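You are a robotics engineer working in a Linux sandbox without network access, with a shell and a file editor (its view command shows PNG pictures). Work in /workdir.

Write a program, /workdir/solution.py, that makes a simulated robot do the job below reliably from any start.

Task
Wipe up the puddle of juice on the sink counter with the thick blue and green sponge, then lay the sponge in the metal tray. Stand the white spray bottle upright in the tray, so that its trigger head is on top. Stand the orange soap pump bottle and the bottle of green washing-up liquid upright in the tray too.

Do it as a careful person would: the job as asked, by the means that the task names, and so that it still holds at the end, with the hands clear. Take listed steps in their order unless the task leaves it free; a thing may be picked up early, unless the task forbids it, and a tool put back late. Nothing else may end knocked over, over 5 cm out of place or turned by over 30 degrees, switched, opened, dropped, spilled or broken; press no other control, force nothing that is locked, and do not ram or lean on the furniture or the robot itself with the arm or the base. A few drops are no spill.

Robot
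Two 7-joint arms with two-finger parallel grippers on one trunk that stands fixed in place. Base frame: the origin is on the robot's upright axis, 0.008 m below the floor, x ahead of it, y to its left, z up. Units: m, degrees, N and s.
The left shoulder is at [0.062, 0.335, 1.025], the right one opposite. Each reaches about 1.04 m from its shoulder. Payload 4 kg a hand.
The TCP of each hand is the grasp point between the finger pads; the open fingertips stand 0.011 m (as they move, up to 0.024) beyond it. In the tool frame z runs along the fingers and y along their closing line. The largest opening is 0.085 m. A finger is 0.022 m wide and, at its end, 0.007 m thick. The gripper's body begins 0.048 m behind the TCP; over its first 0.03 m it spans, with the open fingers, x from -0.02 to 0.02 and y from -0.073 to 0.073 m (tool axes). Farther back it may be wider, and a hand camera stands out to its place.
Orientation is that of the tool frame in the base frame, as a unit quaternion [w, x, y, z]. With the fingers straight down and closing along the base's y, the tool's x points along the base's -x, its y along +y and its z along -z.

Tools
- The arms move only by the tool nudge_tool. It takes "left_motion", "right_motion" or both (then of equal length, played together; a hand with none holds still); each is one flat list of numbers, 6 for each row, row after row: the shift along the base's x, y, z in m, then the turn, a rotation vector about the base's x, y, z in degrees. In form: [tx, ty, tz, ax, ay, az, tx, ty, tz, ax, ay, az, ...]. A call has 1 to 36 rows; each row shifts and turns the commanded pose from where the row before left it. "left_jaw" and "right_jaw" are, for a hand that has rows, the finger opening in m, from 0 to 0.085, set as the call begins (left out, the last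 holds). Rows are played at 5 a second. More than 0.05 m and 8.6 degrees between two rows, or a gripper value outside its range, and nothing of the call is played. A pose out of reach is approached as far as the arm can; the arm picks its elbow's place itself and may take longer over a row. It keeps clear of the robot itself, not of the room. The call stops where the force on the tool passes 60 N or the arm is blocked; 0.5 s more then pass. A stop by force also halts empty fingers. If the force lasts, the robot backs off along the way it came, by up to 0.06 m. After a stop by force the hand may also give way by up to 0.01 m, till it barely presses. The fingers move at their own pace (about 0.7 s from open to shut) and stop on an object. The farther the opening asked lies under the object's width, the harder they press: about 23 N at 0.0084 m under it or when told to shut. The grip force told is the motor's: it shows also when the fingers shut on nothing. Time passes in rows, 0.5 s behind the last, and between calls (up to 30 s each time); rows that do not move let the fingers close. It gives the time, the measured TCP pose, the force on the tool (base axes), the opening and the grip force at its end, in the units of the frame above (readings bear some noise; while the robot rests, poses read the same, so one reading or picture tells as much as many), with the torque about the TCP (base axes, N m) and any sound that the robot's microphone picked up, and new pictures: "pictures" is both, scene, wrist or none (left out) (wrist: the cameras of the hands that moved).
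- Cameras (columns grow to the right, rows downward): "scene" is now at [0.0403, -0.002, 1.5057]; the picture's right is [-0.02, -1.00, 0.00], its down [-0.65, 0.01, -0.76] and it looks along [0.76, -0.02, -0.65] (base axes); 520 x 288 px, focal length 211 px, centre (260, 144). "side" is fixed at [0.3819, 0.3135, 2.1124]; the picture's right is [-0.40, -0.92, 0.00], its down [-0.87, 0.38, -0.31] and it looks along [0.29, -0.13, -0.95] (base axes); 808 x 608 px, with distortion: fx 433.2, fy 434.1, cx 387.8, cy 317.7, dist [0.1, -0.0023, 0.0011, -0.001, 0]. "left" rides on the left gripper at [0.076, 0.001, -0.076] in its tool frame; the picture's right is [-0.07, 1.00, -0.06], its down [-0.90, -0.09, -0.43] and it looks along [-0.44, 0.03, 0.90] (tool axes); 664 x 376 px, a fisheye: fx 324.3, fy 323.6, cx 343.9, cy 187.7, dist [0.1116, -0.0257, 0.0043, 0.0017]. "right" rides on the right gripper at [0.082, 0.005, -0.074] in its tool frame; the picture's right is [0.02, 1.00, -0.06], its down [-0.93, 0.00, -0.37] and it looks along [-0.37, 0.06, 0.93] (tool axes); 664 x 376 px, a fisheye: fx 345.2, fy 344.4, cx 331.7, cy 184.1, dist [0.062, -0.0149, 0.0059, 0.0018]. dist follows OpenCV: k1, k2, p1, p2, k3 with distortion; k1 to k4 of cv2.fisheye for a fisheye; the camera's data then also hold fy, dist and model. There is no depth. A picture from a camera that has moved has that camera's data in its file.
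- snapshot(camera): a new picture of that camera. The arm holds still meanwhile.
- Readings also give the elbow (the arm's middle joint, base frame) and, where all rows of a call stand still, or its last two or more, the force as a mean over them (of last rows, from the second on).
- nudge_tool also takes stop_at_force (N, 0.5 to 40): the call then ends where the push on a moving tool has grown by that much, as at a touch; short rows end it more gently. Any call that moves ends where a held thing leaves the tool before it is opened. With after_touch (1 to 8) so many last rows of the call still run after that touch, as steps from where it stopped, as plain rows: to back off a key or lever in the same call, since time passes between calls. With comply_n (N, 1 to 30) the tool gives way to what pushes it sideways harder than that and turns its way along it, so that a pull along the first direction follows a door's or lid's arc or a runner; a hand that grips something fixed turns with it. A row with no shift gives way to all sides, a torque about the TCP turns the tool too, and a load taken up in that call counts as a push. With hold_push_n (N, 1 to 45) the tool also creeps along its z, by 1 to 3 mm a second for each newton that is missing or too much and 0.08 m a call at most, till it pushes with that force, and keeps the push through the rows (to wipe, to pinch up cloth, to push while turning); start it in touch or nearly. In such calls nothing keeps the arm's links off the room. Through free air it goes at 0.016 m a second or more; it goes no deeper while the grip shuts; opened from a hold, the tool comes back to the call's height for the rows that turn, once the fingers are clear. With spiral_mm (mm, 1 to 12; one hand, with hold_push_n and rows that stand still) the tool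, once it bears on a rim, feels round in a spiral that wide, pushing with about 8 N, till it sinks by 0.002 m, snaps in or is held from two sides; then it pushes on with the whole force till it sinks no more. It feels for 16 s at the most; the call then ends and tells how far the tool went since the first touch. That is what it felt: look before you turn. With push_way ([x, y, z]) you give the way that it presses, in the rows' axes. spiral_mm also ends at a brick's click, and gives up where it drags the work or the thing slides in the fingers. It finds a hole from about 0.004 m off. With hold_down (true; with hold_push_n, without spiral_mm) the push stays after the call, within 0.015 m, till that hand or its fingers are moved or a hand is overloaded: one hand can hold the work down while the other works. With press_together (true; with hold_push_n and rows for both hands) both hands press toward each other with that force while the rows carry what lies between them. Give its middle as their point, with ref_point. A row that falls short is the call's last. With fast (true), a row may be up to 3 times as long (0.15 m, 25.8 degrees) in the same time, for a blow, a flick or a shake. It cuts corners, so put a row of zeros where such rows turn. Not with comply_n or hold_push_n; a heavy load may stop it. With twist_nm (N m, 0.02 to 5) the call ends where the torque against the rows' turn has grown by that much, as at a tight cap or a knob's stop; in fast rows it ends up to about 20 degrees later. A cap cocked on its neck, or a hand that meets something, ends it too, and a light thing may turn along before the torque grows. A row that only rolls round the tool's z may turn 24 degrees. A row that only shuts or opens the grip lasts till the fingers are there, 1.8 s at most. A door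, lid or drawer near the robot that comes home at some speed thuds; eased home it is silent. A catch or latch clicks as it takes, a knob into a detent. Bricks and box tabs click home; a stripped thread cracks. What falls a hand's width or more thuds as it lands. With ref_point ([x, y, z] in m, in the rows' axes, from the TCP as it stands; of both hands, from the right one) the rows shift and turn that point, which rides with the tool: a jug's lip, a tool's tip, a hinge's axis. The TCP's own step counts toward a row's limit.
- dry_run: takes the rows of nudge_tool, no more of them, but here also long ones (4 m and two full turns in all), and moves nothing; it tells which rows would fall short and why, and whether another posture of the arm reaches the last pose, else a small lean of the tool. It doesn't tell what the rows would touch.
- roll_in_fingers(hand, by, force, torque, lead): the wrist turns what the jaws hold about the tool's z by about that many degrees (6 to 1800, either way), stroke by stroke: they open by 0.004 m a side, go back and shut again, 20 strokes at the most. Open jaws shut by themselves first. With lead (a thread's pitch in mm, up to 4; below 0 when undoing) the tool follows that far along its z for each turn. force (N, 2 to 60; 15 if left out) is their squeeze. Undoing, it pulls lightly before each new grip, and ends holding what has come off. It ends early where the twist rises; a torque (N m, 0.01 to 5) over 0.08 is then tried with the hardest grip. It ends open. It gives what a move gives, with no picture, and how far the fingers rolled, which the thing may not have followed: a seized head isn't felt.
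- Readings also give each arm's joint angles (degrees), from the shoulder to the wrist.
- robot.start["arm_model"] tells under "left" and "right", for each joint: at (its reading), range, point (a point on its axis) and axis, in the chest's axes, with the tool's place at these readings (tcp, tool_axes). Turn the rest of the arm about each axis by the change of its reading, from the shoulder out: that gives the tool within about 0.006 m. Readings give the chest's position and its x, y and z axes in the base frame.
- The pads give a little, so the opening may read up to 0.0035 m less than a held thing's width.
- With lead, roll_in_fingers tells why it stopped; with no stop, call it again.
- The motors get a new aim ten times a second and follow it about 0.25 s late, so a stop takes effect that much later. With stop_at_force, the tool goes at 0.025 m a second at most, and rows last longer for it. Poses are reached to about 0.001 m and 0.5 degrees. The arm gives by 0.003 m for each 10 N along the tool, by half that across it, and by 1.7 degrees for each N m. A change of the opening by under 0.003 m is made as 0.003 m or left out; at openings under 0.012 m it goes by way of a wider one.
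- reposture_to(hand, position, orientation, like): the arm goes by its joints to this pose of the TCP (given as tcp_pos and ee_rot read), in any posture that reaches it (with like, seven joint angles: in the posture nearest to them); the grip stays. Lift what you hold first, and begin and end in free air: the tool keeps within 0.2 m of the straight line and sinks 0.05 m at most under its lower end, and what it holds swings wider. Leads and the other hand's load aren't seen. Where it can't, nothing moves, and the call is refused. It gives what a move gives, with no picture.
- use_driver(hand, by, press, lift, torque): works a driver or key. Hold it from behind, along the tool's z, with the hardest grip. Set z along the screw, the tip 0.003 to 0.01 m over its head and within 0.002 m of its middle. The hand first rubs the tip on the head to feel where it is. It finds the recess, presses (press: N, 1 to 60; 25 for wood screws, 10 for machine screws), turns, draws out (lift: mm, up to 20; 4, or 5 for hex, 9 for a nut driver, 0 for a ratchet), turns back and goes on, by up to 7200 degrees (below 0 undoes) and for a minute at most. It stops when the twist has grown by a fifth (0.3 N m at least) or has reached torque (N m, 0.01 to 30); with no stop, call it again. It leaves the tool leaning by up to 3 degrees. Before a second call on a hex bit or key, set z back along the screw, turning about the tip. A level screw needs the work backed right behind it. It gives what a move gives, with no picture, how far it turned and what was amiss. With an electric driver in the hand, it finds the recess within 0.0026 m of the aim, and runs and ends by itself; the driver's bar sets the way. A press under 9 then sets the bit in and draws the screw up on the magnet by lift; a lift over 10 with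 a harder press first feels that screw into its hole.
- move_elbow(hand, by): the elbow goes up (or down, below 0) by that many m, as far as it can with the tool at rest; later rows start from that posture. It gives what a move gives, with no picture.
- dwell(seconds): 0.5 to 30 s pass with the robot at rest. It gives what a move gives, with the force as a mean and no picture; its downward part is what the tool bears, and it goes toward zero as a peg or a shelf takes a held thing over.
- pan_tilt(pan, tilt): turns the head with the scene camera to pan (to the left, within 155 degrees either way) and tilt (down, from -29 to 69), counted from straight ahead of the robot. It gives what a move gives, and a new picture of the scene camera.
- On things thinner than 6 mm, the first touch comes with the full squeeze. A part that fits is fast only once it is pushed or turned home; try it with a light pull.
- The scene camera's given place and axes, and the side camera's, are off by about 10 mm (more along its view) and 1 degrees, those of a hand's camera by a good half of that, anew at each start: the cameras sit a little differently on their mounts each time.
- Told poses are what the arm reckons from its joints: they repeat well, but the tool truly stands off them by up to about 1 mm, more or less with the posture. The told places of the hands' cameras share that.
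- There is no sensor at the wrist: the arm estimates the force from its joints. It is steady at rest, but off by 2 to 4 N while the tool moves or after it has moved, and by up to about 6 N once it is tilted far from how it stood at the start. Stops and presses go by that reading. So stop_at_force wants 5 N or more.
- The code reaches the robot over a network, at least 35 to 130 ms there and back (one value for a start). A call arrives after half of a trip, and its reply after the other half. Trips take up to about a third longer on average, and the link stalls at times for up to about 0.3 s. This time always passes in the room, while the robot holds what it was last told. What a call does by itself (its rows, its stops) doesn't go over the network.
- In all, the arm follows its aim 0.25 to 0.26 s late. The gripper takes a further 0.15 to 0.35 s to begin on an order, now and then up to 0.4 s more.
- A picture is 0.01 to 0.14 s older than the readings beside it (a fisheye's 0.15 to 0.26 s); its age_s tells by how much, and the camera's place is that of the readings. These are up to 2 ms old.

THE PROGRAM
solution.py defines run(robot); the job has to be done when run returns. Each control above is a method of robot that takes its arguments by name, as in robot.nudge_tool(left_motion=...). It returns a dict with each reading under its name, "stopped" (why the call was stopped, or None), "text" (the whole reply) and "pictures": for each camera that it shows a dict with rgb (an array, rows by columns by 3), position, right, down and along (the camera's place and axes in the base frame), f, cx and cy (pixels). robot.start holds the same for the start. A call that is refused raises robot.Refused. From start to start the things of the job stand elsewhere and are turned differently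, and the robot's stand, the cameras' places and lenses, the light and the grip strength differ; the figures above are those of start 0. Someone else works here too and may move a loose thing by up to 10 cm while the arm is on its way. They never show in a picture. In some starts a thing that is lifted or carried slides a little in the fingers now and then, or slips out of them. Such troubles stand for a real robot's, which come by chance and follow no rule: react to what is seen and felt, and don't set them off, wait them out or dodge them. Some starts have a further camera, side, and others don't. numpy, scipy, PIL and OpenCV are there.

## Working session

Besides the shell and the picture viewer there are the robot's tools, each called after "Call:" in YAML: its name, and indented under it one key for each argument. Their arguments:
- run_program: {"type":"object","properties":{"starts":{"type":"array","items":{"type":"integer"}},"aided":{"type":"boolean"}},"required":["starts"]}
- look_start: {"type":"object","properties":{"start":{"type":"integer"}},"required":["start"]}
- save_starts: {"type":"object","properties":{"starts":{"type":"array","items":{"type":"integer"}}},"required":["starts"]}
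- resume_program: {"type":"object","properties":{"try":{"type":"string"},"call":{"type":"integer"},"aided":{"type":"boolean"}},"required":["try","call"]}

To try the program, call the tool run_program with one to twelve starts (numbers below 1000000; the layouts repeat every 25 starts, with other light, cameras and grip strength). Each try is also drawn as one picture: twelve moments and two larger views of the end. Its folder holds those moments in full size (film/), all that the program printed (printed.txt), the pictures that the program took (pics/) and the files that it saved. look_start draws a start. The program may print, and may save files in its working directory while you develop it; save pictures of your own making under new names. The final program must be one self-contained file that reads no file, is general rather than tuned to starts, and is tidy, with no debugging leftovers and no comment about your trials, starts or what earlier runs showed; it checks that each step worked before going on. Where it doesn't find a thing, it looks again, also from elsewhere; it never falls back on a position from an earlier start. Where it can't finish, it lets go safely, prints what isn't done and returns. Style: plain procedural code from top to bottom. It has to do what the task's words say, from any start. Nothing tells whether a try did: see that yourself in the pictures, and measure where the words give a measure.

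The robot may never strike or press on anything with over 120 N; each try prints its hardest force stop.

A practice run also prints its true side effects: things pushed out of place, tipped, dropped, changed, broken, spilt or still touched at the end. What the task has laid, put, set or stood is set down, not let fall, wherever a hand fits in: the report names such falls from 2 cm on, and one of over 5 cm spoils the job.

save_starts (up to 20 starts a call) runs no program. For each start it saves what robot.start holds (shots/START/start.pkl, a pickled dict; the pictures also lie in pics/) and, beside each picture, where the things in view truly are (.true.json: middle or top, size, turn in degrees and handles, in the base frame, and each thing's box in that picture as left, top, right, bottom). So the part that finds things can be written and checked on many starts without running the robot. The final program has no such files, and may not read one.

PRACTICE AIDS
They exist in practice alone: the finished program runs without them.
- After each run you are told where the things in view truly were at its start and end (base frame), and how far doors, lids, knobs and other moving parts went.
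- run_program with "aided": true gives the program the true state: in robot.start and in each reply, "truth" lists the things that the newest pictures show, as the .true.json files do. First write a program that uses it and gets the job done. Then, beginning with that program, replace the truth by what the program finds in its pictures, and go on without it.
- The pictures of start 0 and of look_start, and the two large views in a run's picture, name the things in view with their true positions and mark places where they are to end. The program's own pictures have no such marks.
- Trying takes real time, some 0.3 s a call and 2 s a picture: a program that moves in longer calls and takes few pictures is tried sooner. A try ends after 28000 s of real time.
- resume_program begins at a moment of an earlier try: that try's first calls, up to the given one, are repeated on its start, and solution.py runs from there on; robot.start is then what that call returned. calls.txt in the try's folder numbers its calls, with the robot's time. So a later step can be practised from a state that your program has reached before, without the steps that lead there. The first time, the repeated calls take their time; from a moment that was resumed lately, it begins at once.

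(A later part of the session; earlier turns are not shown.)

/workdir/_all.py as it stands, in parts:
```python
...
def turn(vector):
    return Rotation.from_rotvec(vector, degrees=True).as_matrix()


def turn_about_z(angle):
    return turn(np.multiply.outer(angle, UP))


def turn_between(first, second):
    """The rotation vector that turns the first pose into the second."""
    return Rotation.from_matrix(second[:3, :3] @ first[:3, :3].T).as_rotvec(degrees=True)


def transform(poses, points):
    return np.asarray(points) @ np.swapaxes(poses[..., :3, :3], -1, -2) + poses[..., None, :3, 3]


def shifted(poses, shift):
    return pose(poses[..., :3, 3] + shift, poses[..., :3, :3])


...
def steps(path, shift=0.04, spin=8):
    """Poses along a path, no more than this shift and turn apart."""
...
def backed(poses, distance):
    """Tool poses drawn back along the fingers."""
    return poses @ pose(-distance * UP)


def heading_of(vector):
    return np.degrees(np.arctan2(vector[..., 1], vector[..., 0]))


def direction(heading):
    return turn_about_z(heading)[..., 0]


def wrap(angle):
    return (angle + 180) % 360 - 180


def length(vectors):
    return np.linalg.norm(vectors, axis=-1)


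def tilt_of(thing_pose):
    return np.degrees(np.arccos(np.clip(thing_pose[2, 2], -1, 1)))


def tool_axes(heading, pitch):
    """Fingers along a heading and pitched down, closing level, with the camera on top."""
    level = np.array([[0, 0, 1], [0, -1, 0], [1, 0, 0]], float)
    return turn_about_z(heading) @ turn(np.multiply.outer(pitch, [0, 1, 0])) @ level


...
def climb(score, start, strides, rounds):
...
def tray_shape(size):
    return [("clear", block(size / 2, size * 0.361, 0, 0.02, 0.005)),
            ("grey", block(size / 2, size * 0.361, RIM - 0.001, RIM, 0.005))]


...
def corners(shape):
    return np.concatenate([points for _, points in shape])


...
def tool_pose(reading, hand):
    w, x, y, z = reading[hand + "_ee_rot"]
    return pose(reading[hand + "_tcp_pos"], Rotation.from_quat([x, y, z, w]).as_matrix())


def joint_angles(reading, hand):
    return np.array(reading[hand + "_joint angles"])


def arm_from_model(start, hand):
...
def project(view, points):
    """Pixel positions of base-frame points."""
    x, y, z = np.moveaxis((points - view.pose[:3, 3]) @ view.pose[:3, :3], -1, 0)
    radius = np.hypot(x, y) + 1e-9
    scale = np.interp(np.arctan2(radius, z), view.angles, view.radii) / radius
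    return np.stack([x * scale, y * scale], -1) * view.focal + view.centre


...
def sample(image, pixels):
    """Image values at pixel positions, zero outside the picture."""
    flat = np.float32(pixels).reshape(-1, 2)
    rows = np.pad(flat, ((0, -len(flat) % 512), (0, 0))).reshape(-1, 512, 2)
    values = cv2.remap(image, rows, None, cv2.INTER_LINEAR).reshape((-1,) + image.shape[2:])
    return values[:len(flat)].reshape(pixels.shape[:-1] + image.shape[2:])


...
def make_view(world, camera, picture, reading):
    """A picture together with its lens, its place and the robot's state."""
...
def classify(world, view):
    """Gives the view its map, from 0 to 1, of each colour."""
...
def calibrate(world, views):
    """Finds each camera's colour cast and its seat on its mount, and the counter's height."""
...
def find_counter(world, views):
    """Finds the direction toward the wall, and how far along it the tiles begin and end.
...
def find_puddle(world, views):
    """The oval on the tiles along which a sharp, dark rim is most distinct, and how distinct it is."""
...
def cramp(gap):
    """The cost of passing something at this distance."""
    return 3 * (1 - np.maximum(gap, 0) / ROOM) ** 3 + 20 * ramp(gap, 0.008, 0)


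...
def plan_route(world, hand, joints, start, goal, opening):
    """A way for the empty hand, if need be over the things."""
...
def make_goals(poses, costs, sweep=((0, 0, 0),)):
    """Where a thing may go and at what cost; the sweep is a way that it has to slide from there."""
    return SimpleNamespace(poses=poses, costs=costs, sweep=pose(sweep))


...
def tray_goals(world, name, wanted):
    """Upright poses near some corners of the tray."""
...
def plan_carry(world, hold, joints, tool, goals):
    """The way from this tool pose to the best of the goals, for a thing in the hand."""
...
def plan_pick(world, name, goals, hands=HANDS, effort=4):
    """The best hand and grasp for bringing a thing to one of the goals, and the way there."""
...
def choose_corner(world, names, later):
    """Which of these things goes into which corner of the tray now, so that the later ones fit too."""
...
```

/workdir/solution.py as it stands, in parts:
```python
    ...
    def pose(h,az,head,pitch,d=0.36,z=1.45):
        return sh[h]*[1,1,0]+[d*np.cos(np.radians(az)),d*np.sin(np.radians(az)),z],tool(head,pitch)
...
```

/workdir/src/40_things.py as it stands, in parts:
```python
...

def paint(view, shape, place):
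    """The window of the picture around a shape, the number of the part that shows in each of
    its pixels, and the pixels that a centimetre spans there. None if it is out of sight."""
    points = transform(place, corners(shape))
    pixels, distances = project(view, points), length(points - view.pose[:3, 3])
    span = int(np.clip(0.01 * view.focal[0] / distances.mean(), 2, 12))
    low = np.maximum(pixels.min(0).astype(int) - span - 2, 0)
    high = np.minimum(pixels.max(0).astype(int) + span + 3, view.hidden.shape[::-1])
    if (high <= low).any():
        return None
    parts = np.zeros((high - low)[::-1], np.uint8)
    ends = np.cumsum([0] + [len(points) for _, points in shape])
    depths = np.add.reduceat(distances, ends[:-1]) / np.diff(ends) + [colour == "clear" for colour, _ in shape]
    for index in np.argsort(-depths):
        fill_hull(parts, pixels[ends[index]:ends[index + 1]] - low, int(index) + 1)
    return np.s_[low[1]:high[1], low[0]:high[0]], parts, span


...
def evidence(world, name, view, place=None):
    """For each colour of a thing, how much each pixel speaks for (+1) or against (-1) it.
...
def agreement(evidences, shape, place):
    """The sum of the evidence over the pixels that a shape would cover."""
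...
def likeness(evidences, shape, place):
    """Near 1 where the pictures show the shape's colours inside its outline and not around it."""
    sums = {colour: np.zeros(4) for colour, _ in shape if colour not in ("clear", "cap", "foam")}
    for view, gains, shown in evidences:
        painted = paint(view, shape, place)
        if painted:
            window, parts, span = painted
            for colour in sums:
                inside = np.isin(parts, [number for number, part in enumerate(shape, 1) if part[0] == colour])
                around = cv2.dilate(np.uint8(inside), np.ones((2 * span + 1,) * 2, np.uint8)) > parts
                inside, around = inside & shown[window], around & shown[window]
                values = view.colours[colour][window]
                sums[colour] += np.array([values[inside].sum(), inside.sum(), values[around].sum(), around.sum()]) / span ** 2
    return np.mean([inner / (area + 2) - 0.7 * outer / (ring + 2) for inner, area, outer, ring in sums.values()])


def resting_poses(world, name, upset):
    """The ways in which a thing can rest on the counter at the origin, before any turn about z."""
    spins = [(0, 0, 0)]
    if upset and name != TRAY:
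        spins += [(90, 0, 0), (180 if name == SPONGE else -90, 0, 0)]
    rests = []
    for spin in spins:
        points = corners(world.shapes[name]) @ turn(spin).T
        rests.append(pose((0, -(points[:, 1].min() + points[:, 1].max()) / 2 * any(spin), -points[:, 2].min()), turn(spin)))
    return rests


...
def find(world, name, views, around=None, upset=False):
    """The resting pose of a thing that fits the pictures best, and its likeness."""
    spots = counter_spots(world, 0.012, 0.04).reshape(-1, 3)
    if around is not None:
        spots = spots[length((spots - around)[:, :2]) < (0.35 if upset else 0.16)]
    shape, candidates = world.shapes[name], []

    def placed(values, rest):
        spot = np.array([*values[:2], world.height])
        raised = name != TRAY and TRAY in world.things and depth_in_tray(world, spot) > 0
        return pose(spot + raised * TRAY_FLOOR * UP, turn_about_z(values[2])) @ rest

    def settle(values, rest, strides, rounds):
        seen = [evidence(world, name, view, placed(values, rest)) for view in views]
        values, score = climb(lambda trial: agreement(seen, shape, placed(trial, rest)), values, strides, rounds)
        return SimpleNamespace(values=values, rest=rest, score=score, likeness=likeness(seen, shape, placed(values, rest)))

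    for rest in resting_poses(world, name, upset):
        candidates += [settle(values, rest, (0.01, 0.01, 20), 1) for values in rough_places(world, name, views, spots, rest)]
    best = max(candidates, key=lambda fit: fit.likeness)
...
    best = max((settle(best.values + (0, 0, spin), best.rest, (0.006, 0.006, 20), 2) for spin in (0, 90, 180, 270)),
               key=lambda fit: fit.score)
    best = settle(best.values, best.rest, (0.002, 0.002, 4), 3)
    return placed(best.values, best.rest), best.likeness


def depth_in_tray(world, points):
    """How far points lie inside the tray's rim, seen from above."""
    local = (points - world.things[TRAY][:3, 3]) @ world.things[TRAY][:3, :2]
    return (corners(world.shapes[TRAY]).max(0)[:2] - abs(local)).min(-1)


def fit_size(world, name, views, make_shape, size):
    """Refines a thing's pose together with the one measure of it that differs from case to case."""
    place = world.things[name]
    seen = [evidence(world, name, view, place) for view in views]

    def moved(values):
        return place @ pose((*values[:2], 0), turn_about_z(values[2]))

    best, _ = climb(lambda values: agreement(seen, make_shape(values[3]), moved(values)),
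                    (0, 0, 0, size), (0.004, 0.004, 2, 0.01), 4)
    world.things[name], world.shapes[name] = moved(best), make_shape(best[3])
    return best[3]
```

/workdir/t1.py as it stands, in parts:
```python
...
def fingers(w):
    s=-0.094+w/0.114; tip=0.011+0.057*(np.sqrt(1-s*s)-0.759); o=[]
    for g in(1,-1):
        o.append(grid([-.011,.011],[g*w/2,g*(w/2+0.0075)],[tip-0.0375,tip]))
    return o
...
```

```bash
cd /workdir && python3 - <<'EOF'
s=open('src/40_things.py').read()
i=s.index('def fit_size')
s=s[:i]+'''def fit_tray_size(world, views):
    """Refines the tray's pose together with its size, and gives its likeness."""
    place = world.things[TRAY]
    seen = [evidence(world, TRAY, view) for view in views]

    def moved(values):
        return place @ pose((*values[:2], 0), turn_about_z(values[2]))

    best, _ = climb(lambda values: agreement(seen, tray_shape(values[3]), moved(values)),
                    (0, 0, 0, 0.36), (0.004, 0.004, 2, 0.01), 4)
    world.things[TRAY], world.shapes[TRAY] = moved(best), tray_shape(best[3])
    return likeness(seen, world.shapes[TRAY], world.things[TRAY])


def search(world, name, views, around=None):
    """Looks for a thing, standing or else lying, and notes its pose. Tells whether it was found."""
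    place, quality = find(world, name, views, around)
    if quality < LIKE[name] + 0.15:
        place, quality = find(world, name, views, around, upset=True)
    if quality > LIKE[name]:
        world.things[name] = place
    return quality > LIKE[name]


def relocate(world, name, views):
    """Follows a thing that was seen before. Tells whether these pictures show it."""
    place, shape = world.things[name], world.shapes[name]
    seen = [evidence(world, name, view, place) for view in views]
    if sum(sample(np.float32(shown), project(view, transform(place, corners(shape)))).mean() for view, _, shown in seen) < 0.6:
        return False

    def moved(values):
        return pose(place[:3, 3] + (*values[:2], 0), turn_about_z(values[2]) @ place[:3, :3])

    best, _ = climb(lambda values: agreement(seen, shape, moved(values)), (0, 0, 0), (0.004, 0.004, 6), 4)
    if length(best[:2]) > 0.015 or likeness(seen, shape, moved(best)) < LIKE[name]:
        return search(world, name, views, place[:3, 3])
    world.things[name] = moved(best)
    return True


def locate_in_hand(world, hold, views):
    """The pose of the held thing, which may have slid or swung between the fingers, and its likeness."""
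    tool, shape = tool_pose(world.reading, hold.hand), world.shapes[hold.name]
    scales = np.array([0.006, 0.002, 0.006, 4, 8, 2])

    def moved(values):
        x, y, z, swing, spin, lean = values * scales
        return tool @ pose((x, y, z), turn((lean, swing, 0))) @ np.linalg.inv(hold.grip) @ pose(axes=turn_about_z(spin))

    seen = [evidence(world, hold.name, view, moved(np.zeros(6))) for view in views]

    def score(values):
        total = sum(agreement([one], shape, moved(values)) * length((one[0].pose - tool)[:3, 3]) for one in seen)
        return total - abs(total) * 0.004 * abs(values).sum()

    best, _ = climb(score, np.zeros(6), np.ones(6), 4)
    return moved(best), likeness(seen, shape, moved(best))
'''
s=s.replace('''    world.dbg = sorted([0]+[round(c.likeness, 2) for c in candidates if length(c.values[:2] - best.values[:2]) > 0.08])[-2:]
''','')
s=s.replace("if upset and name != TRAY:","if upset and name not in (TRAY, TOWEL):")
s=s.replace('''def paint(view''','''# The likeness from which on a thing counts as seen; they are looked for in this order.
LIKE = {SOAP: 0.45, SPRAY: 0.42, SPONGE: 0.6, LIQUID: 0.45, TRAY: 0.4, TOWEL: 0.3}


def paint(view''',1)
open('src/40_things.py','w').write(s)
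EOF
cat > src/60_act.py <<'EOF'


# ---------------------------------------------------------------- moving and looking

def rows(poses):
    return [float(value) for first, second in zip(poses, poses[1:])
            for value in (*(second - first)[:3, 3], *turn_between(first, second))]


def move(world, hand, path, pace=0.045, **options):
    """Moves a hand through some poses at so many metres a row. Tells whether it was stopped."""
    motion = rows(steps([tool_pose(world.reading, hand), *path], pace, min(8, 1 + 160 * pace))) + [0.0] * 6
    for first in range(0, len(motion), 6 * 36):
        world.reading = world.robot.nudge_tool(**{hand + "_motion": motion[first:first + 6 * 36]}, **options)
        if world.reading["stopped"]:
            return True
    return False


def go(world, hand, path, pace=0.045, **options):
    """A move that has to arrive."""
    if move(world, hand, path, pace, **options):
        raise RuntimeError(world.reading["stopped"])
    if length((tool_pose(world.reading, hand) - path[-1])[:3, 3]) > 0.012:
        raise RuntimeError("the " + hand + " hand didn't get where it was sent")


def set_jaw(world, hand, opening):
    """Opens or shuts the fingers, and gives the opening that they reach."""
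    world.reading = world.robot.nudge_tool(**{hand + "_motion": [0.0] * 6, hand + "_jaw": float(opening)})
    return world.reading[hand + "_width"]


def lookout(world, hand, outward=25, reach=0.36, pitch=36, inward=15):
    """A pose high over the counter, from which the hand's camera overlooks the work."""
    side, shoulder = SIDE[hand], world.arms[hand].shoulder
    return pose(shoulder + reach * direction(world.facing + side * outward) + 0.42 * UP,
                tool_axes(world.facing - side * inward, pitch))


def unfold(world, hand):
    """Brings the arm by its joints to the lookout, with the elbow up and the wrist unwound."""
    place, side = lookout(world, hand), SIDE[hand]
    x, y, z, w = Rotation.from_matrix(place[:3, :3]).as_quat().tolist()
    world.reading = world.robot.reposture_to(hand=hand, position=place[:3, 3].tolist(), orientation=[w, x, y, z],
                                             like=[-side * world.facing - 25, -20, 0, 70, 0, 70, 0])


def park(world, hand):
    """Takes an empty hand back to its lookout."""
    now, goal = tool_pose(world.reading, hand), lookout(world, hand)
    if length((goal - now)[:3, 3]) > 0.02:
        route = plan_route(world, hand, joint_angles(world.reading, hand), now, goal, world.reading[hand + "_width"])
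        move(world, hand, [shifted(now, 0.25 * UP), goal] if route.path is None else route.path)
        if tool_pose(world.reading, hand)[2, 3] > world.height + 0.4:
            set_jaw(world, hand, OPEN)
            unfold(world, hand)


def take_pictures(world, cameras=("scene",) + HANDS):
    return [make_view(world, camera, world.robot.snapshot(camera=camera)["pictures"][camera], world.reading)
            for camera in cameras]


def look(world, cameras=("scene",) + HANDS):
    if world.hold:
        world.things[world.hold.name] = tool_pose(world.reading, world.hold.hand) @ np.linalg.inv(world.hold.grip)
    return [classify(world, view) for view in take_pictures(world, cameras)]


def pictures_from(world, *station):
    """Pictures that both hands take from another lookout."""
    for hand in HANDS:
        move(world, hand, [lookout(world, hand, *station)])
    views = take_pictures(world, HANDS)
    for hand in HANDS:
        move(world, hand, [lookout(world, hand)])
    return views


def refresh(world, views):
    """Updates the things that aren't in a hand, and gives the names of those that were seen."""
    return [name for name in LIKE if name in world.things and name != TOWEL
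            and not (world.hold and world.hold.name == name) and relocate(world, name, views)]


def survey(world):
    """Raises the arms, and finds the counter and all that is on it."""
    start = world.reading
    for hand in HANDS:
        now, shoulder = tool_pose(world.reading, hand), world.arms[hand].shoulder
        lean = turn(20 * direction(heading_of(now[:3, 3] - shoulder) - 90))
        move(world, hand, [pose(shoulder, lean) @ shifted(now, -shoulder)])
    for hand in HANDS:
        unfold(world, hand)
    world.reading = world.robot.pan_tilt(pan=world.facing, tilt=40)
    views = [make_view(world, "scene", world.reading["pictures"]["scene"], world.reading)]
    views += take_pictures(world, HANDS) + pictures_from(world, -15, 0.5, 48, 5)
    calibrate(world, views + [make_view(world, hand, start["pictures"][hand], start) for hand in HANDS])
    find_counter(world, views)
    for name in LIKE:
        search(world, name, views)
    fit_tray_size(world, views)
    world.puddle, _ = find_puddle(world, views)
EOF
cat > src/70_job.py <<'EOF'


# ---------------------------------------------------------------- the steps of the job

def pick(world, name, goals):
    """Takes a thing with a grasp that suits the goals. It is looked at once more from close by,
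    and if it has been moved, the hand follows it."""
    hands = HANDS
    for _ in range(4):
        plan, before = plan_pick(world, name, goals(), hands), world.things[name]
        if plan.cost > HOPELESS:
            raise RuntimeError("there is no safe way to take the " + name)
        hand = plan.hold.hand
        go(world, hand, plan.route, **{hand + "_jaw": plan.opening})
        if name not in refresh(world, look(world)):
            raise RuntimeError("the " + name + " isn't where it was")
        place, hands = world.things[name], [hand]
        if length((place - before)[:3, 3]) < 0.02 and length(turn_between(before, place)) < 20:
            break
    else:
        raise RuntimeError("the " + name + " doesn't stay in one place")
    if name in (SOAP, LIQUID) and tilt_of(place) < 10:
        place = pose(place[:3, 3], before[:3, :3])
    arrival = place @ np.linalg.inv(before) @ plan.arrival
    go(world, hand, [backed(arrival, 0.075), backed(arrival, 0.02)], 0.015)
    move(world, hand, [arrival], 0.005, stop_at_force=12)
    if length((tool_pose(world.reading, hand) - arrival)[:3, 3]) > 0.008:
        raise RuntimeError("the fingers didn't get around the " + name)
    width = set_jaw(world, hand, SPONGE_SQUEEZE if name == SPONGE else 0)
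    least = SPONGE_SQUEEZE + 0.001 if name == SPONGE else 0.018
    if not least < width < plan.hold.width + 0.015:
        raise RuntimeError("the fingers didn't close on the " + name + " as they should")
    world.hold = plan.hold


def inspect_hold(world):
    """Checks that the thing is still in the hand and how it sits there, and updates the others."""
    hold = world.hold
    if world.reading[hold.hand + "_width"] < (SPONGE_SQUEEZE + 0.001 if hold.name == SPONGE else 0.005):
        raise RuntimeError("the " + hold.name + " slipped out of the fingers")
    views = look(world)
    place, quality = locate_in_hand(world, hold, views)
    if quality > 0.3:
        world.things[hold.name], hold.grip = place, np.linalg.inv(place) @ tool_pose(world.reading, hold.hand)
    refresh(world, views)
    return world.things[hold.name]


def carry(world, goals):
    """Brings the held thing over one of the goals, and gives that goal. It is looked at before
    it crosses the tray's rim and when it is there."""
    hold = world.hold
    for leg in range(6):
        now = tool_pose(world.reading, hold.hand)
        plan = plan_carry(world, hold, joint_angles(world.reading, hold.hand), now, goals())
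        if plan.cost > HOPELESS:
            raise RuntimeError("there is no safe way to carry the " + hold.name)
        path = plan.path
        if leg == 0:
            points = transform(path @ np.linalg.inv(hold.grip), corners(SHAPES[hold.name]))
            lifted = points[..., 2].min(1) > world.height + LIFT - 0.003
            rim_ahead = np.r_[(depth_in_tray(world, points) > -0.015).any(1)[1:], True]
            path = path[:np.argmax(lifted & rim_ahead) + 1]
        go(world, hold.hand, path, 0.025)
        if leg and length((plan.path[-1] - now)[:3, 3]) < 0.03:
            break
        inspect_hold(world)
    return plan.goal


def touch_down(world, goal):
    """Lowers the held thing onto the surface under it."""
    hold = world.hold
    for force in (6, 10):
        touched = move(world, hold.hand, [shifted(goal @ hold.grip, -0.02 * UP)], 0.004, stop_at_force=force)
        if (tool_pose(world.reading, hold.hand) - goal @ hold.grip)[2, 3] < 0.008:
            break
    if not touched:
        raise RuntimeError("the " + hold.name + " didn't touch down")


def release(world, hand):
    """Opens the fingers and draws them away."""
    world.hold = None
    set_jaw(world, hand, min(world.reading[hand + "_width"] + 0.034, OPEN))
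    move(world, hand, [backed(tool_pose(world.reading, hand), 0.085)], 0.02)


def put_in_tray(world, name, corner):
    """Takes a thing, unless it is in the hand already, and sets it down upright in the tray."""
    def goals():
        result = tray_goals(world, name, TRAY_CORNERS)
        result.costs += np.resize([other != corner for other in TRAY_CORNERS], len(result.costs)) * (corner is not None) * 1.5
        return result

    if not world.hold:
        pick(world, name, goals)
    for _ in range(3):
        touch_down(world, carry(world, goals))
        place = inspect_hold(world)
        lowest = transform(place, corners(SHAPES[name]))[:, 2].min() - world.height
        if tilt_of(place) < (25 if name == SPONGE else 6) and lowest < TRAY_FLOOR + 0.012:
            release(world, world.hold.hand)
            return
    raise RuntimeError("the " + name + " doesn't come to rest in the tray")


def wipe(world):
    """Takes the sponge, sets it down beside the puddle and presses it to and fro across it."""
    middle = world.puddle.mean(0)
    radius = length(world.puddle - middle).max()
    lane, start, end = max(radius - 0.028, 0.01), radius + 0.025, radius
    strokes = np.array([(0, -start, 0), (0, end, 0), (lane, end, 0), (lane, -end, 0), (-lane, -end, 0),
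                        (-lane, end, 0), (0, end, 0), (0, -end, 0)])

    def goals():
        poses = pose(middle, turn_about_z(np.arange(0, 360, 15))) @ pose(strokes[0])
        on_tray = depth_in_tray(world, transform(poses[:, None] @ pose(strokes - strokes[0]), corners(SHAPES[SPONGE])))
        return make_goals(poses, cramp(np.minimum(-on_tray.max((1, 2)), ROOM)), strokes - strokes[0])

    if not world.hold:
        pick(world, SPONGE, goals)
    goal, hand = carry(world, goals), world.hold.hand
    touch_down(world, goal)
    path = shifted(tool_pose(world.reading, hand), (strokes - strokes[0]) @ goal[:3, :3].T)
    if move(world, hand, path, 0.02, hold_push_n=8, push_way=[0, 0, -1]):
        raise RuntimeError(world.reading["stopped"])
    world.puddle = None


def let_go(world):
    """After trouble: sets down what is held, and frees the fingers."""
    for hand in HANDS:
        now = tool_pose(world.reading, hand)
        if world.hold and world.hold.hand == hand and world.reading[hand + "_width"] > 0.005:
            move(world, hand, [shifted(now, -LIFT * UP)], 0.004, stop_at_force=8)
        if now[2, 3] < world.height + 0.35:
            release(world, hand)


def in_tray(world, name):
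    place = world.things[name]
    return depth_in_tray(world, transform(place, SHAPES[name][0][1])).min() > -0.004 and (name == SPONGE or tilt_of(place) < 10)


def run(robot):
    start = robot.start
    world = SimpleNamespace(robot=robot, reading=start, facing=start["head pan, tilt"][0], hold=None,
                            arms={hand: arm_from_model(start, hand) for hand in HANDS}, things={}, shapes=dict(SHAPES),
                            mounts={camera: np.eye(4) for camera in ("scene",) + HANDS}, casts={})
    survey(world)
    for _ in range(9):
        left = [name for name in (SPONGE,) + BOTTLES if not in_tray(world, name)]
        if not left:
            break
        try:
            if world.puddle is not None:
                wipe(world)
                put_in_tray(world, SPONGE, None)
            else:
                put_in_tray(world, *choose_corner(world, left[:1] if left[0] in (SPONGE, SPRAY) else left, left))
        except (RuntimeError, robot.Refused) as trouble:
            print("Trouble:", trouble)
            let_go(world)
        for hand in HANDS:
            park(world, hand)
        refresh(world, look(world))
EOF
cat > debug_tail.py <<'EOF'


# ================================================================ development logging
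import pickle as _pk, time as _time, traceback as _tb
_L = SimpleNamespace(f=None, n=0, truth={}, k=0, clock=0)
_NAMES = {'spray bottle': SPRAY, 'hand soap bottle': SOAP, 'washing-up liquid bottle': LIQUID, 'baking tray': TRAY, 'sponge': SPONGE}
_MID = {SPRAY: (0.003, 0, 0.135), SOAP: (0, 0, 0.069), LIQUID: (0, 0, 0.1015), TRAY: (0, 0, 0.0125), SPONGE: (0, 0, 0.016), TOWEL: (0, 0, 0)}
def _log(*a):
    print('%6.1f' % _L.clock, *a, file=_L.f, flush=True)
def _r(v, k=3): return np.round(np.asarray(v, float), k).tolist()
def _err(name, place):
    c = transform(place, [_MID[name]])[0]; t = _L.truth.get(name)
    s = '%s at %s yaw %.0f tilt %.0f' % (name[:6], _r(c), heading_of(place[:3, 0]), tilt_of(place))
    if t: s += ' ERR %s' % np.int32(np.round((c - t['centre']) * 1000)).tolist() + (' dyaw %.0f truetilt %s' % (wrap(2 * (heading_of(place[:3, 0]) - t['yaw'])) / 2, t['tilt']) if 'yaw' in t else '')
    return s
class _Robot:
    def __init__(s, r): s.r, s.start, s.Refused = r, r.start, r.Refused
    def __getattr__(s, name):
        def call(**kw):
            _L.n += 1
            try: rep = getattr(s.r, name)(**kw)
            except s.Refused as e:
                _log('#%d' % _L.n, name, 'REFUSED', e); raise
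            _L.clock = rep.get('clock', _L.clock); ch = ''
            for t in rep.get('truth') or []:
                n = _NAMES.get(t['name'])
                if n:
                    o = _L.truth.get(n)
                    if o and (length(np.subtract(o['centre'], t['centre'])) > 0.0025 or abs(o.get('tilt', 0) - t.get('tilt', 0)) > 1): ch += ' T:%s %s y%s t%s' % (n[:4], t['centre'], t.get('yaw'), t.get('tilt'))
                    _L.truth[n] = t
            if name != 'snapshot':
                h = kw.get('hand') or ('left' if 'left_motion' in kw else 'right')
                _log('#%d' % _L.n, name[:5], h[0], len(kw.get(h + '_motion', [])) // 6, {k: v for k, v in kw.items() if k[-6:] != 'motion' and k not in ('hand', 'position', 'orientation', 'like', 'push_way')} or '', rep[h + '_tcp_pos'], 'F', rep[h + '_force'], 'w', rep[h + '_width'], rep[h + '_grip_force'], 'q', np.int32(rep[h + '_joint angles']).tolist(), (rep['stopped'] or '')[:90], [(k, rep[k]) for k in rep if k not in s.start and 'allow' not in k and k != 'taken'] or '', ch)
            elif ch: _log('#%d' % _L.n, 'snap', ch)
            return rep
        return call
def _dump(world, views, tag):
    _L.k += 1
    w = {k: v for k, v in vars(world).items() if k not in ('robot', 'reading', 'views')}
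    strip = lambda r: {k: v for k, v in r.items() if k != 'pictures'}
    vs = [dict({k: x for k, x in vars(v).items() if k not in ('colours', 'hidden')}, reading=strip(v.reading), rgb=cv2.imencode('.png', v.rgb)[1]) for v in views]
    _pk.dump(dict(world=dict(w, reading=strip(world.reading)), views=vs, truth=dict(_L.truth), call=_L.n), open('look%02d.pkl' % _L.k, 'wb'))
    _log('LOOK', _L.k, tag)
def _hook(name, after):
    f = globals()[name]
    def g(*a, **k):
        r = f(*a, **k); after(r, *a, **k); return r
    globals()[name] = g
_hook('look', lambda r, w, *a, **k: _dump(w, r, ''))
_hook('find_counter', lambda r, w, v: _dump(w, v, 'survey h %.4f front %.3f back %.3f' % (w.height, w.front, w.back)))
_hook('find', lambda r, w, n, *a, **k: _log('  find', k or '', _err(n, r[0]), 'q %.2f' % r[1]))
_hook('relocate', lambda r, w, n, *a, **k: _log('  reloc', r, _err(n, w.things[n])))
_hook('locate_in_hand', lambda r, w, h, v: _log('  INHAND', _err(h.name, r[0]), 'q %.2f' % r[1], '| before', _err(h.name, w.things[h.name])[6:]))
_hook('find_puddle', lambda r, *a, **k: _log('  puddle', _r(r[0].mean(0)), 'q %.2f' % r[1]))
def _plan(p, w, n, *a, **k):
    if 'effort' not in k:
        if not np.isfinite(p.cost): return _log('PICK', n, 'none')
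        g = p.hold.grip
        _log('PICK %s %s az %.0f pitch %.0f h %.3f skew %.0f cost %.1f' % (n, p.hold.hand, heading_of(g[:3, 2] + 1e-3 * g[:3, 0]), np.degrees(np.arcsin(-g[2, 2])), g[2, 3], length(turn_between(w.things[n] @ g, p.arrival)), p.cost))
_hook('plan_pick', _plan)
_run, _print = run, print
def print(*a, **k):
    _print(*a, **k)
    if 'file' not in k: _log('PRINT', *a)
def run(robot):
    _L.f = open('log.txt', 'w'); _L.n = _L.k = 0; _L.truth = {}; t = _time.time()
    try: _run(_Robot(robot))
    except Exception: _log(_tb.format_exc()); raise
    _log('END real %.0f s cpu %.0f s' % (_time.time() - t, _time.process_time()))
EOF
cat > build.sh <<'EOF'
cd /workdir; cat src/[0-9]*.py > solution.py; [ "$1" = final ] || cat debug_tail.py >> solution.py; python3 -c "import solution" && wc -l solution.py
EOF
bash build.sh
```

```text
1367 solution.py
```

Call:
run_program:
  starts: [5]
  aided: true

```text
start 5: the program crashed; ended at 41 s after 19 calls; force stops 0; side effects: sponge was laid on the spill, not wiped over it; picture: runs/007_start5/film.png
truly, at the start (base frame, m): sponge middle [0.627, 0.445, 0.929]; baking tray middle [0.691, -0.042, 0.926], turned -152.0 degrees; spray bottle middle [0.73, -0.549, 1.047], turned 166.0 degrees; hand soap bottle middle [0.986, 0.096, 0.981], turned 170.0 degrees; washing-up liquid bottle middle [0.814, 0.367, 1.014], turned -92.0 degrees
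truly, at the end (base frame, m): sponge middle [0.627, 0.445, 0.929]; baking tray middle [0.691, -0.042, 0.926], turned -152.0 degrees; spray bottle middle [0.73, -0.549, 1.047], turned 166.0 degrees; hand soap bottle middle [0.986, 0.096, 0.981], turned 170.0 degrees; washing-up liquid bottle middle [0.814, 0.367, 1.014], turned -92.0 degrees; washing-up liquid cap middle [0.814, 0.367, 1.107], turned -92.0 degrees; dish cloth middle [0.968, 0.456, 0.918], its own corners [[1.063, 0.502, 0.915], [0.874, 0.501, 0.915], [0.874, 0.496, 0.921], [1.061, 0.5, 0.921]], 58% lying open; scouring pad middle [0.963, 0.372, 0.916], turned -179.0 degrees
Traceback (most recent call last):
  File "solution.py", line 1365, in run
    try: _run(_Robot(robot))
         ~~~~^^^^^^^^^^^^^^^
  File "solution.py", line 1289, in run
    wipe(world)
    ~~~~^^^^^^^
  File "solution.py", line 1253, in wipe
    pick(world, SPONGE, goals)
    ~~~~^^^^^^^^^^^^^^^^^^^^^^
  File "solution.py", line 1160, in pick
    width = set_jaw(world, hand, SPONGE_SQUEEZE if name == SPONGE else 0)
                                 ^^^^^^^^^^^^^^
NameError: name 'SPONGE_SQUEEZE' is not defined
```

```bash
cd /workdir && wc -l src/*.py debug_tail.py && cat build.sh && cat src/10_geometry.py src/15_shapes.py src/20_robot.py
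```

```text
  133 src/10_geometry.py
   79 src/15_shapes.py
   55 src/20_robot.py
  195 src/30_camera.py
   43 src/35_counter.py
  196 src/40_things.py
   45 src/45_puddle.py
  120 src/50_room.py
  161 src/55_plan.py
  104 src/60_act.py
  167 src/70_job.py
   69 debug_tail.py
 1367 total
cd /workdir; cat src/[0-9]*.py > solution.py; [ "$1" = final ] || cat debug_tail.py >> solution.py; python3 -c "import solution" && wc -l solution.py
"""Wipes up the puddle with the sponge and puts the sponge and three bottles into the tray.

The things are found by fitting simple solid models to the colours in the pictures. Every
move is planned against those models, and every step is checked by sight or touch.
Poses are 4 x 4 matrices in the base frame; lengths are in metres, angles in degrees.
"""
from types import SimpleNamespace

import cv2
import numpy as np
from scipy import ndimage
from scipy.spatial import cKDTree
from scipy.spatial.transform import Rotation

HANDS = ("left", "right")
SIDE = {"left": 1, "right": -1}
OTHER = {"left": "right", "right": "left"}
SPONGE, TRAY, TOWEL = "sponge", "tray", "paper towel"
SPRAY, SOAP, LIQUID = "spray bottle", "soap bottle", "washing-up liquid"
BOTTLES = (SPRAY, SOAP, LIQUID)
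UP = np.array([0.0, 0.0, 1.0])
OPEN = 0.085                    # widest opening of the fingers
RIM, TRAY_FLOOR = 0.025, 0.004  # heights of the tray above the counter
LIFT = 0.046                    # height above the counter at which things are carried
HOVER = 0.1                     # distance from which the hand looks at a thing before it closes in
ROOM = 0.05                     # clearance beyond which more is of no use
HOPELESS = 25                   # cost from which on a plan is given up
TRAY_CORNERS = ((1, 1), (1, -1), (-1, 1), (-1, -1))


# ---------------------------------------------------------------- geometry

def pose(position=(0, 0, 0), axes=np.eye(3)):
    """One pose or a stack of poses from positions and rotation matrices."""
    position, axes = np.asarray(position, float), np.asarray(axes, float)
    result = np.zeros(np.broadcast_shapes(position.shape[:-1], axes.shape[:-2]) + (4, 4))
    result[..., :3, :3], result[..., :3, 3], result[..., 3, 3] = axes, position, 1
    return result


def turn(vector):
    return Rotation.from_rotvec(vector, degrees=True).as_matrix()


def turn_about_z(angle):
    return turn(np.multiply.outer(angle, UP))


def turn_between(first, second):
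    """The rotation vector that turns the first pose into the second."""
    return Rotation.from_matrix(second[:3, :3] @ first[:3, :3].T).as_rotvec(degrees=True)


def transform(poses, points):
    return np.asarray(points) @ np.swapaxes(poses[..., :3, :3], -1, -2) + poses[..., None, :3, 3]


def shifted(poses, shift):
    return pose(poses[..., :3, 3] + shift, poses[..., :3, :3])


def blend(first, second, shares):
    """Poses on the straight way from one pose to another."""
    shares = np.asarray(shares, float)[:, None]
    return pose(first[:3, 3] + shares * (second[:3, 3] - first[:3, 3]),
                turn(shares * turn_between(first, second)) @ first[:3, :3])


def steps(path, shift=0.04, spin=8):
    """Poses along a path, no more than this shift and turn apart."""
    result = [[path[0]]]
    for first, second in zip(path, path[1:]):
        count = int(np.ceil(max(length((second - first)[:3, 3]) / shift, length(turn_between(first, second)) / spin)))
        if count:
            result.append(blend(first, second, np.arange(1, count + 1) / count))
    return np.concatenate(result)


def backed(poses, distance):
    """Tool poses drawn back along the fingers."""
    return poses @ pose(-distance * UP)


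def heading_of(vector):
    return np.degrees(np.arctan2(vector[..., 1], vector[..., 0]))


def direction(heading):
    return turn_about_z(heading)[..., 0]


def wrap(angle):
    return (angle + 180) % 360 - 180


def length(vectors):
    return np.linalg.norm(vectors, axis=-1)


def tilt_of(thing_pose):
    return np.degrees(np.arccos(np.clip(thing_pose[2, 2], -1, 1)))


def tool_axes(heading, pitch):
    """Fingers along a heading and pitched down, closing level, with the camera on top."""
    level = np.array([[0, 0, 1], [0, -1, 0], [1, 0, 0]], float)
    return turn_about_z(heading) @ turn(np.multiply.outer(pitch, [0, 1, 0])) @ level


def grid(*axes):
    return np.stack(np.meshgrid(*axes, indexing="ij"), -1).reshape(-1, len(axes)).astype(float)


def climb(score, start, strides, rounds):
    """Pattern search for a maximum; the strides are halved in each round."""
    best = np.array(start, float)
    top = score(best)
    for halvings in range(rounds):
        for _ in range(12):
            before = best
            for move in np.diag(strides) / 2 ** halvings:
                for trial in (best + move, best - move):
                    value = score(trial)
                    if value > top:
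                        best, top = trial, value
                        break
            if best is before:
                break
            value = score(2 * best - before)
            if value > top:
                best, top = 2 * best - before, value
    return best, top


# ---------------------------------------------------------------- shapes of the things
# A shape is a list of convex parts (colour, corner points). Its origin is the middle of its
# foot, z points to its top and x lies along its broad side.

def ovals(*rings):
    """Points of a solid with oval sections, each given as height, half width and half depth."""
    around = direction(np.arange(0, 360, 22.5))
    return np.concatenate([around * (wide, deep, 0) + UP * height for height, wide, deep in rings])


def cylinder(low, high, radius):
    return ovals((low, radius, radius), (high, radius, radius))


def slab(half_depth, *outline):
    return np.array([(x, y, z) for x, z in outline for y in (-half_depth, half_depth)])


def block(half_length, half_width, low, high, rounding):
    around = direction(np.arange(15, 360, 30))
    outline = np.sign(around) * (half_length - rounding, half_width - rounding, 0) + around * rounding
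    return np.r_[outline + UP * low, outline + UP * high]


def tray_shape(size):
    return [("clear", block(size / 2, size * 0.361, 0, 0.02, 0.005)),
            ("grey", block(size / 2, size * 0.361, RIM - 0.001, RIM, 0.005))]


SHAPES = {
    TRAY: tray_shape(0.36),
    TOWEL: [("white", cylinder(0.02, 0.28, 0.046)),
            ("white", slab(0.008, (0, 0.28), (0.075, 0.28), (0.16, 0.125), (0.03, 0.1))),
            ("white", slab(0.008, (0.16, 0.125), (0.215, 0.02), (0.205, 0.005), (0.03, 0.1))),
            ("clear", cylinder(0, 0.02, 0.08)),
            ("clear", cylinder(0.28, 0.312, 0.012))],
    SPONGE: [("foam", block(0.045, 0.03, 0, 0.023, 0.005)),
             ("green", block(0.045, 0.03, 0.024, 0.032, 0.005))],
    SPRAY: [("label", ovals((0, 0.048, 0.026), (0.008, 0.0515, 0.029), (0.1, 0.052, 0.029))),
            ("white", ovals((0.1, 0.052, 0.029), (0.115, 0.049, 0.028), (0.13, 0.042, 0.025),
                            (0.183, 0.0138, 0.0138))),
            ("white", cylinder(0.183, 0.208, 0.0135)),
            ("teal", cylinder(0.208, 0.227, 0.016)),
            ("teal", cylinder(0.227, 0.24, 0.0105)),
            ("teal", slab(0.0075, (0.031, 0.244), (0.039, 0.246), (0.045, 0.222), (0.038, 0.222))),
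            ("teal", slab(0.0075, (0.045, 0.222), (0.038, 0.222), (0.036, 0.203), (0.042, 0.203))),
            ("teal", slab(0.008, (0.045, 0.252), (0.058, 0.252), (0.058, 0.268), (0.045, 0.268))),
            ("white", slab(0.012, (0.045, 0.248), (0.045, 0.27), (-0.022, 0.268), (-0.032, 0.258),
                           (-0.02, 0.238), (0.015, 0.24))),
            ("white", slab(0.012, (-0.032, 0.258), (-0.04, 0.233), (-0.035, 0.227), (-0.02, 0.238)))],
    SOAP: [("orange", ovals((0, 0.026, 0.017), (0.008, 0.0305, 0.0205), (0.058, 0.033, 0.0225),
                            (0.102, 0.0245, 0.018), (0.12, 0.013, 0.013))),
           ("orange", cylinder(0.12, 0.138, 0.013)),
           ("clear", cylinder(0.138, 0.162, 0.004)),
           ("orange", cylinder(0.162, 0.172, 0.012)),
           ("orange", slab(0.0035, (0, 0.164), (0.038, 0.164), (0.038, 0.171), (0, 0.171)) @ turn_about_z(127))],
    LIQUID: [("glossy green", ovals((0, 0.04, 0.023), (0.01, 0.042, 0.0248), (0.099, 0.042, 0.0248))),
             ("green", ovals((0.099, 0.042, 0.0248))),
             ("clear", ovals((0.099, 0.044, 0.0265), (0.12, 0.044, 0.0265), (0.135, 0.04, 0.024),
                             (0.176, 0.0135, 0.0135))),
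             ("cap", cylinder(0.176, 0.203, 0.015))],
}


def corners(shape):
    return np.concatenate([points for _, points in shape])


def filled(shape, spacing=0.013):
    """Points that fill a shape."""
    shares = np.linspace(0, 1, 15)[:, None, None, None]
    points = np.concatenate([(part + shares * (part[:, None] - part)).reshape(-1, 3) for _, part in shape])
    return points[np.unique(np.round(points / spacing) @ [1, 1e3, 1e6], return_index=True)[1]]


BULK = {name: filled(shape) for name, shape in SHAPES.items() if name != TRAY}
BOXES = {name: np.array([(part.min(0), part.max(0)) for _, part in shape]) for name, shape in SHAPES.items()}


# ---------------------------------------------------------------- the robot's body

def tool_pose(reading, hand):
    w, x, y, z = reading[hand + "_ee_rot"]
    return pose(reading[hand + "_tcp_pos"], Rotation.from_quat([x, y, z, w]).as_matrix())


def joint_angles(reading, hand):
    return np.array(reading[hand + "_joint angles"])


def arm_from_model(start, hand):
    model, chest = start["arm_model"][hand], np.array(start["chest position"])
    arm = SimpleNamespace(at=np.array(model["at"]), limits=np.array(model["range"]),
                          points=chest + model["point"], axes=np.array(model["axis"]),
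                          tool=pose(chest + model["tcp"], np.transpose(model["tool_axes"])))
    tool, points, axes = forward(arm, np.zeros(7))
    arm.shoulder = np.array([*points[0, :2], points[1, 2]])
    arm.upper, arm.fore, arm.hand = np.diff([*points[1::2, 2], tool[2, 3]])
    arm.signs = np.sign(axes.sum(1))
    return arm


def forward(arm, joints):
    """The tool pose, and a point and the axis of each joint."""
    chain, points, axes = np.eye(4), [], []
    for point, axis, spin in zip(arm.points, arm.axes, turn(arm.axes * (joints - arm.at)[:, None])):
        points.append(chain[:3, :3] @ point + chain[:3, 3])
        axes.append(chain[:3, :3] @ axis)
        chain = chain @ pose(point - spin @ point, spin)
    return chain @ arm.tool, np.array(points), np.array(axes)


def fingertip(opening):
    """How far the fingertips stand beyond the TCP; the fingers swing on links."""
    return 0.057 * np.sqrt(1 - (opening / 0.114 - 0.094) ** 2) - 0.0323


def hand_boxes(opening):
    """The hand as boxes (lowest and highest corner) in the tool frame; the pads come first."""
    half, tip = opening / 2, fingertip(opening)
    finger = [[(-0.011, half, tip - 0.0375), (0.011, half + 0.0075, tip)],
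              [(-0.008, half, tip - 0.04), (0.008, half + 0.014, tip - 0.01)],
              [(-0.0195, half, tip - 0.055), (0.0195, half + 0.014, tip - 0.038)],
              [(-0.014, half + 0.01, -0.08), (0.014, half + 0.032, tip - 0.044)]]
    boxes = [np.sort(np.array(box) * (1, side, 1), 0) for box in finger for side in (1, -1)]
    boxes += [[(-0.02, -0.05, -0.08), (0.02, 0.05, -0.048)],
              [(-0.02, -0.07, -0.11), (0.02, 0.07, -0.056)],
              [(-0.038, -0.043, -0.15), (0.038, 0.043, -0.072)],
              [(0.03, -0.025, -0.115), (0.105, 0.025, -0.062)],
              [(0.03, -0.05, -0.175), (0.085, 0.05, -0.135)],
              [(-0.044, -0.044, -0.35), (0.044, 0.044, -0.14)]]
    return np.array(boxes)
```

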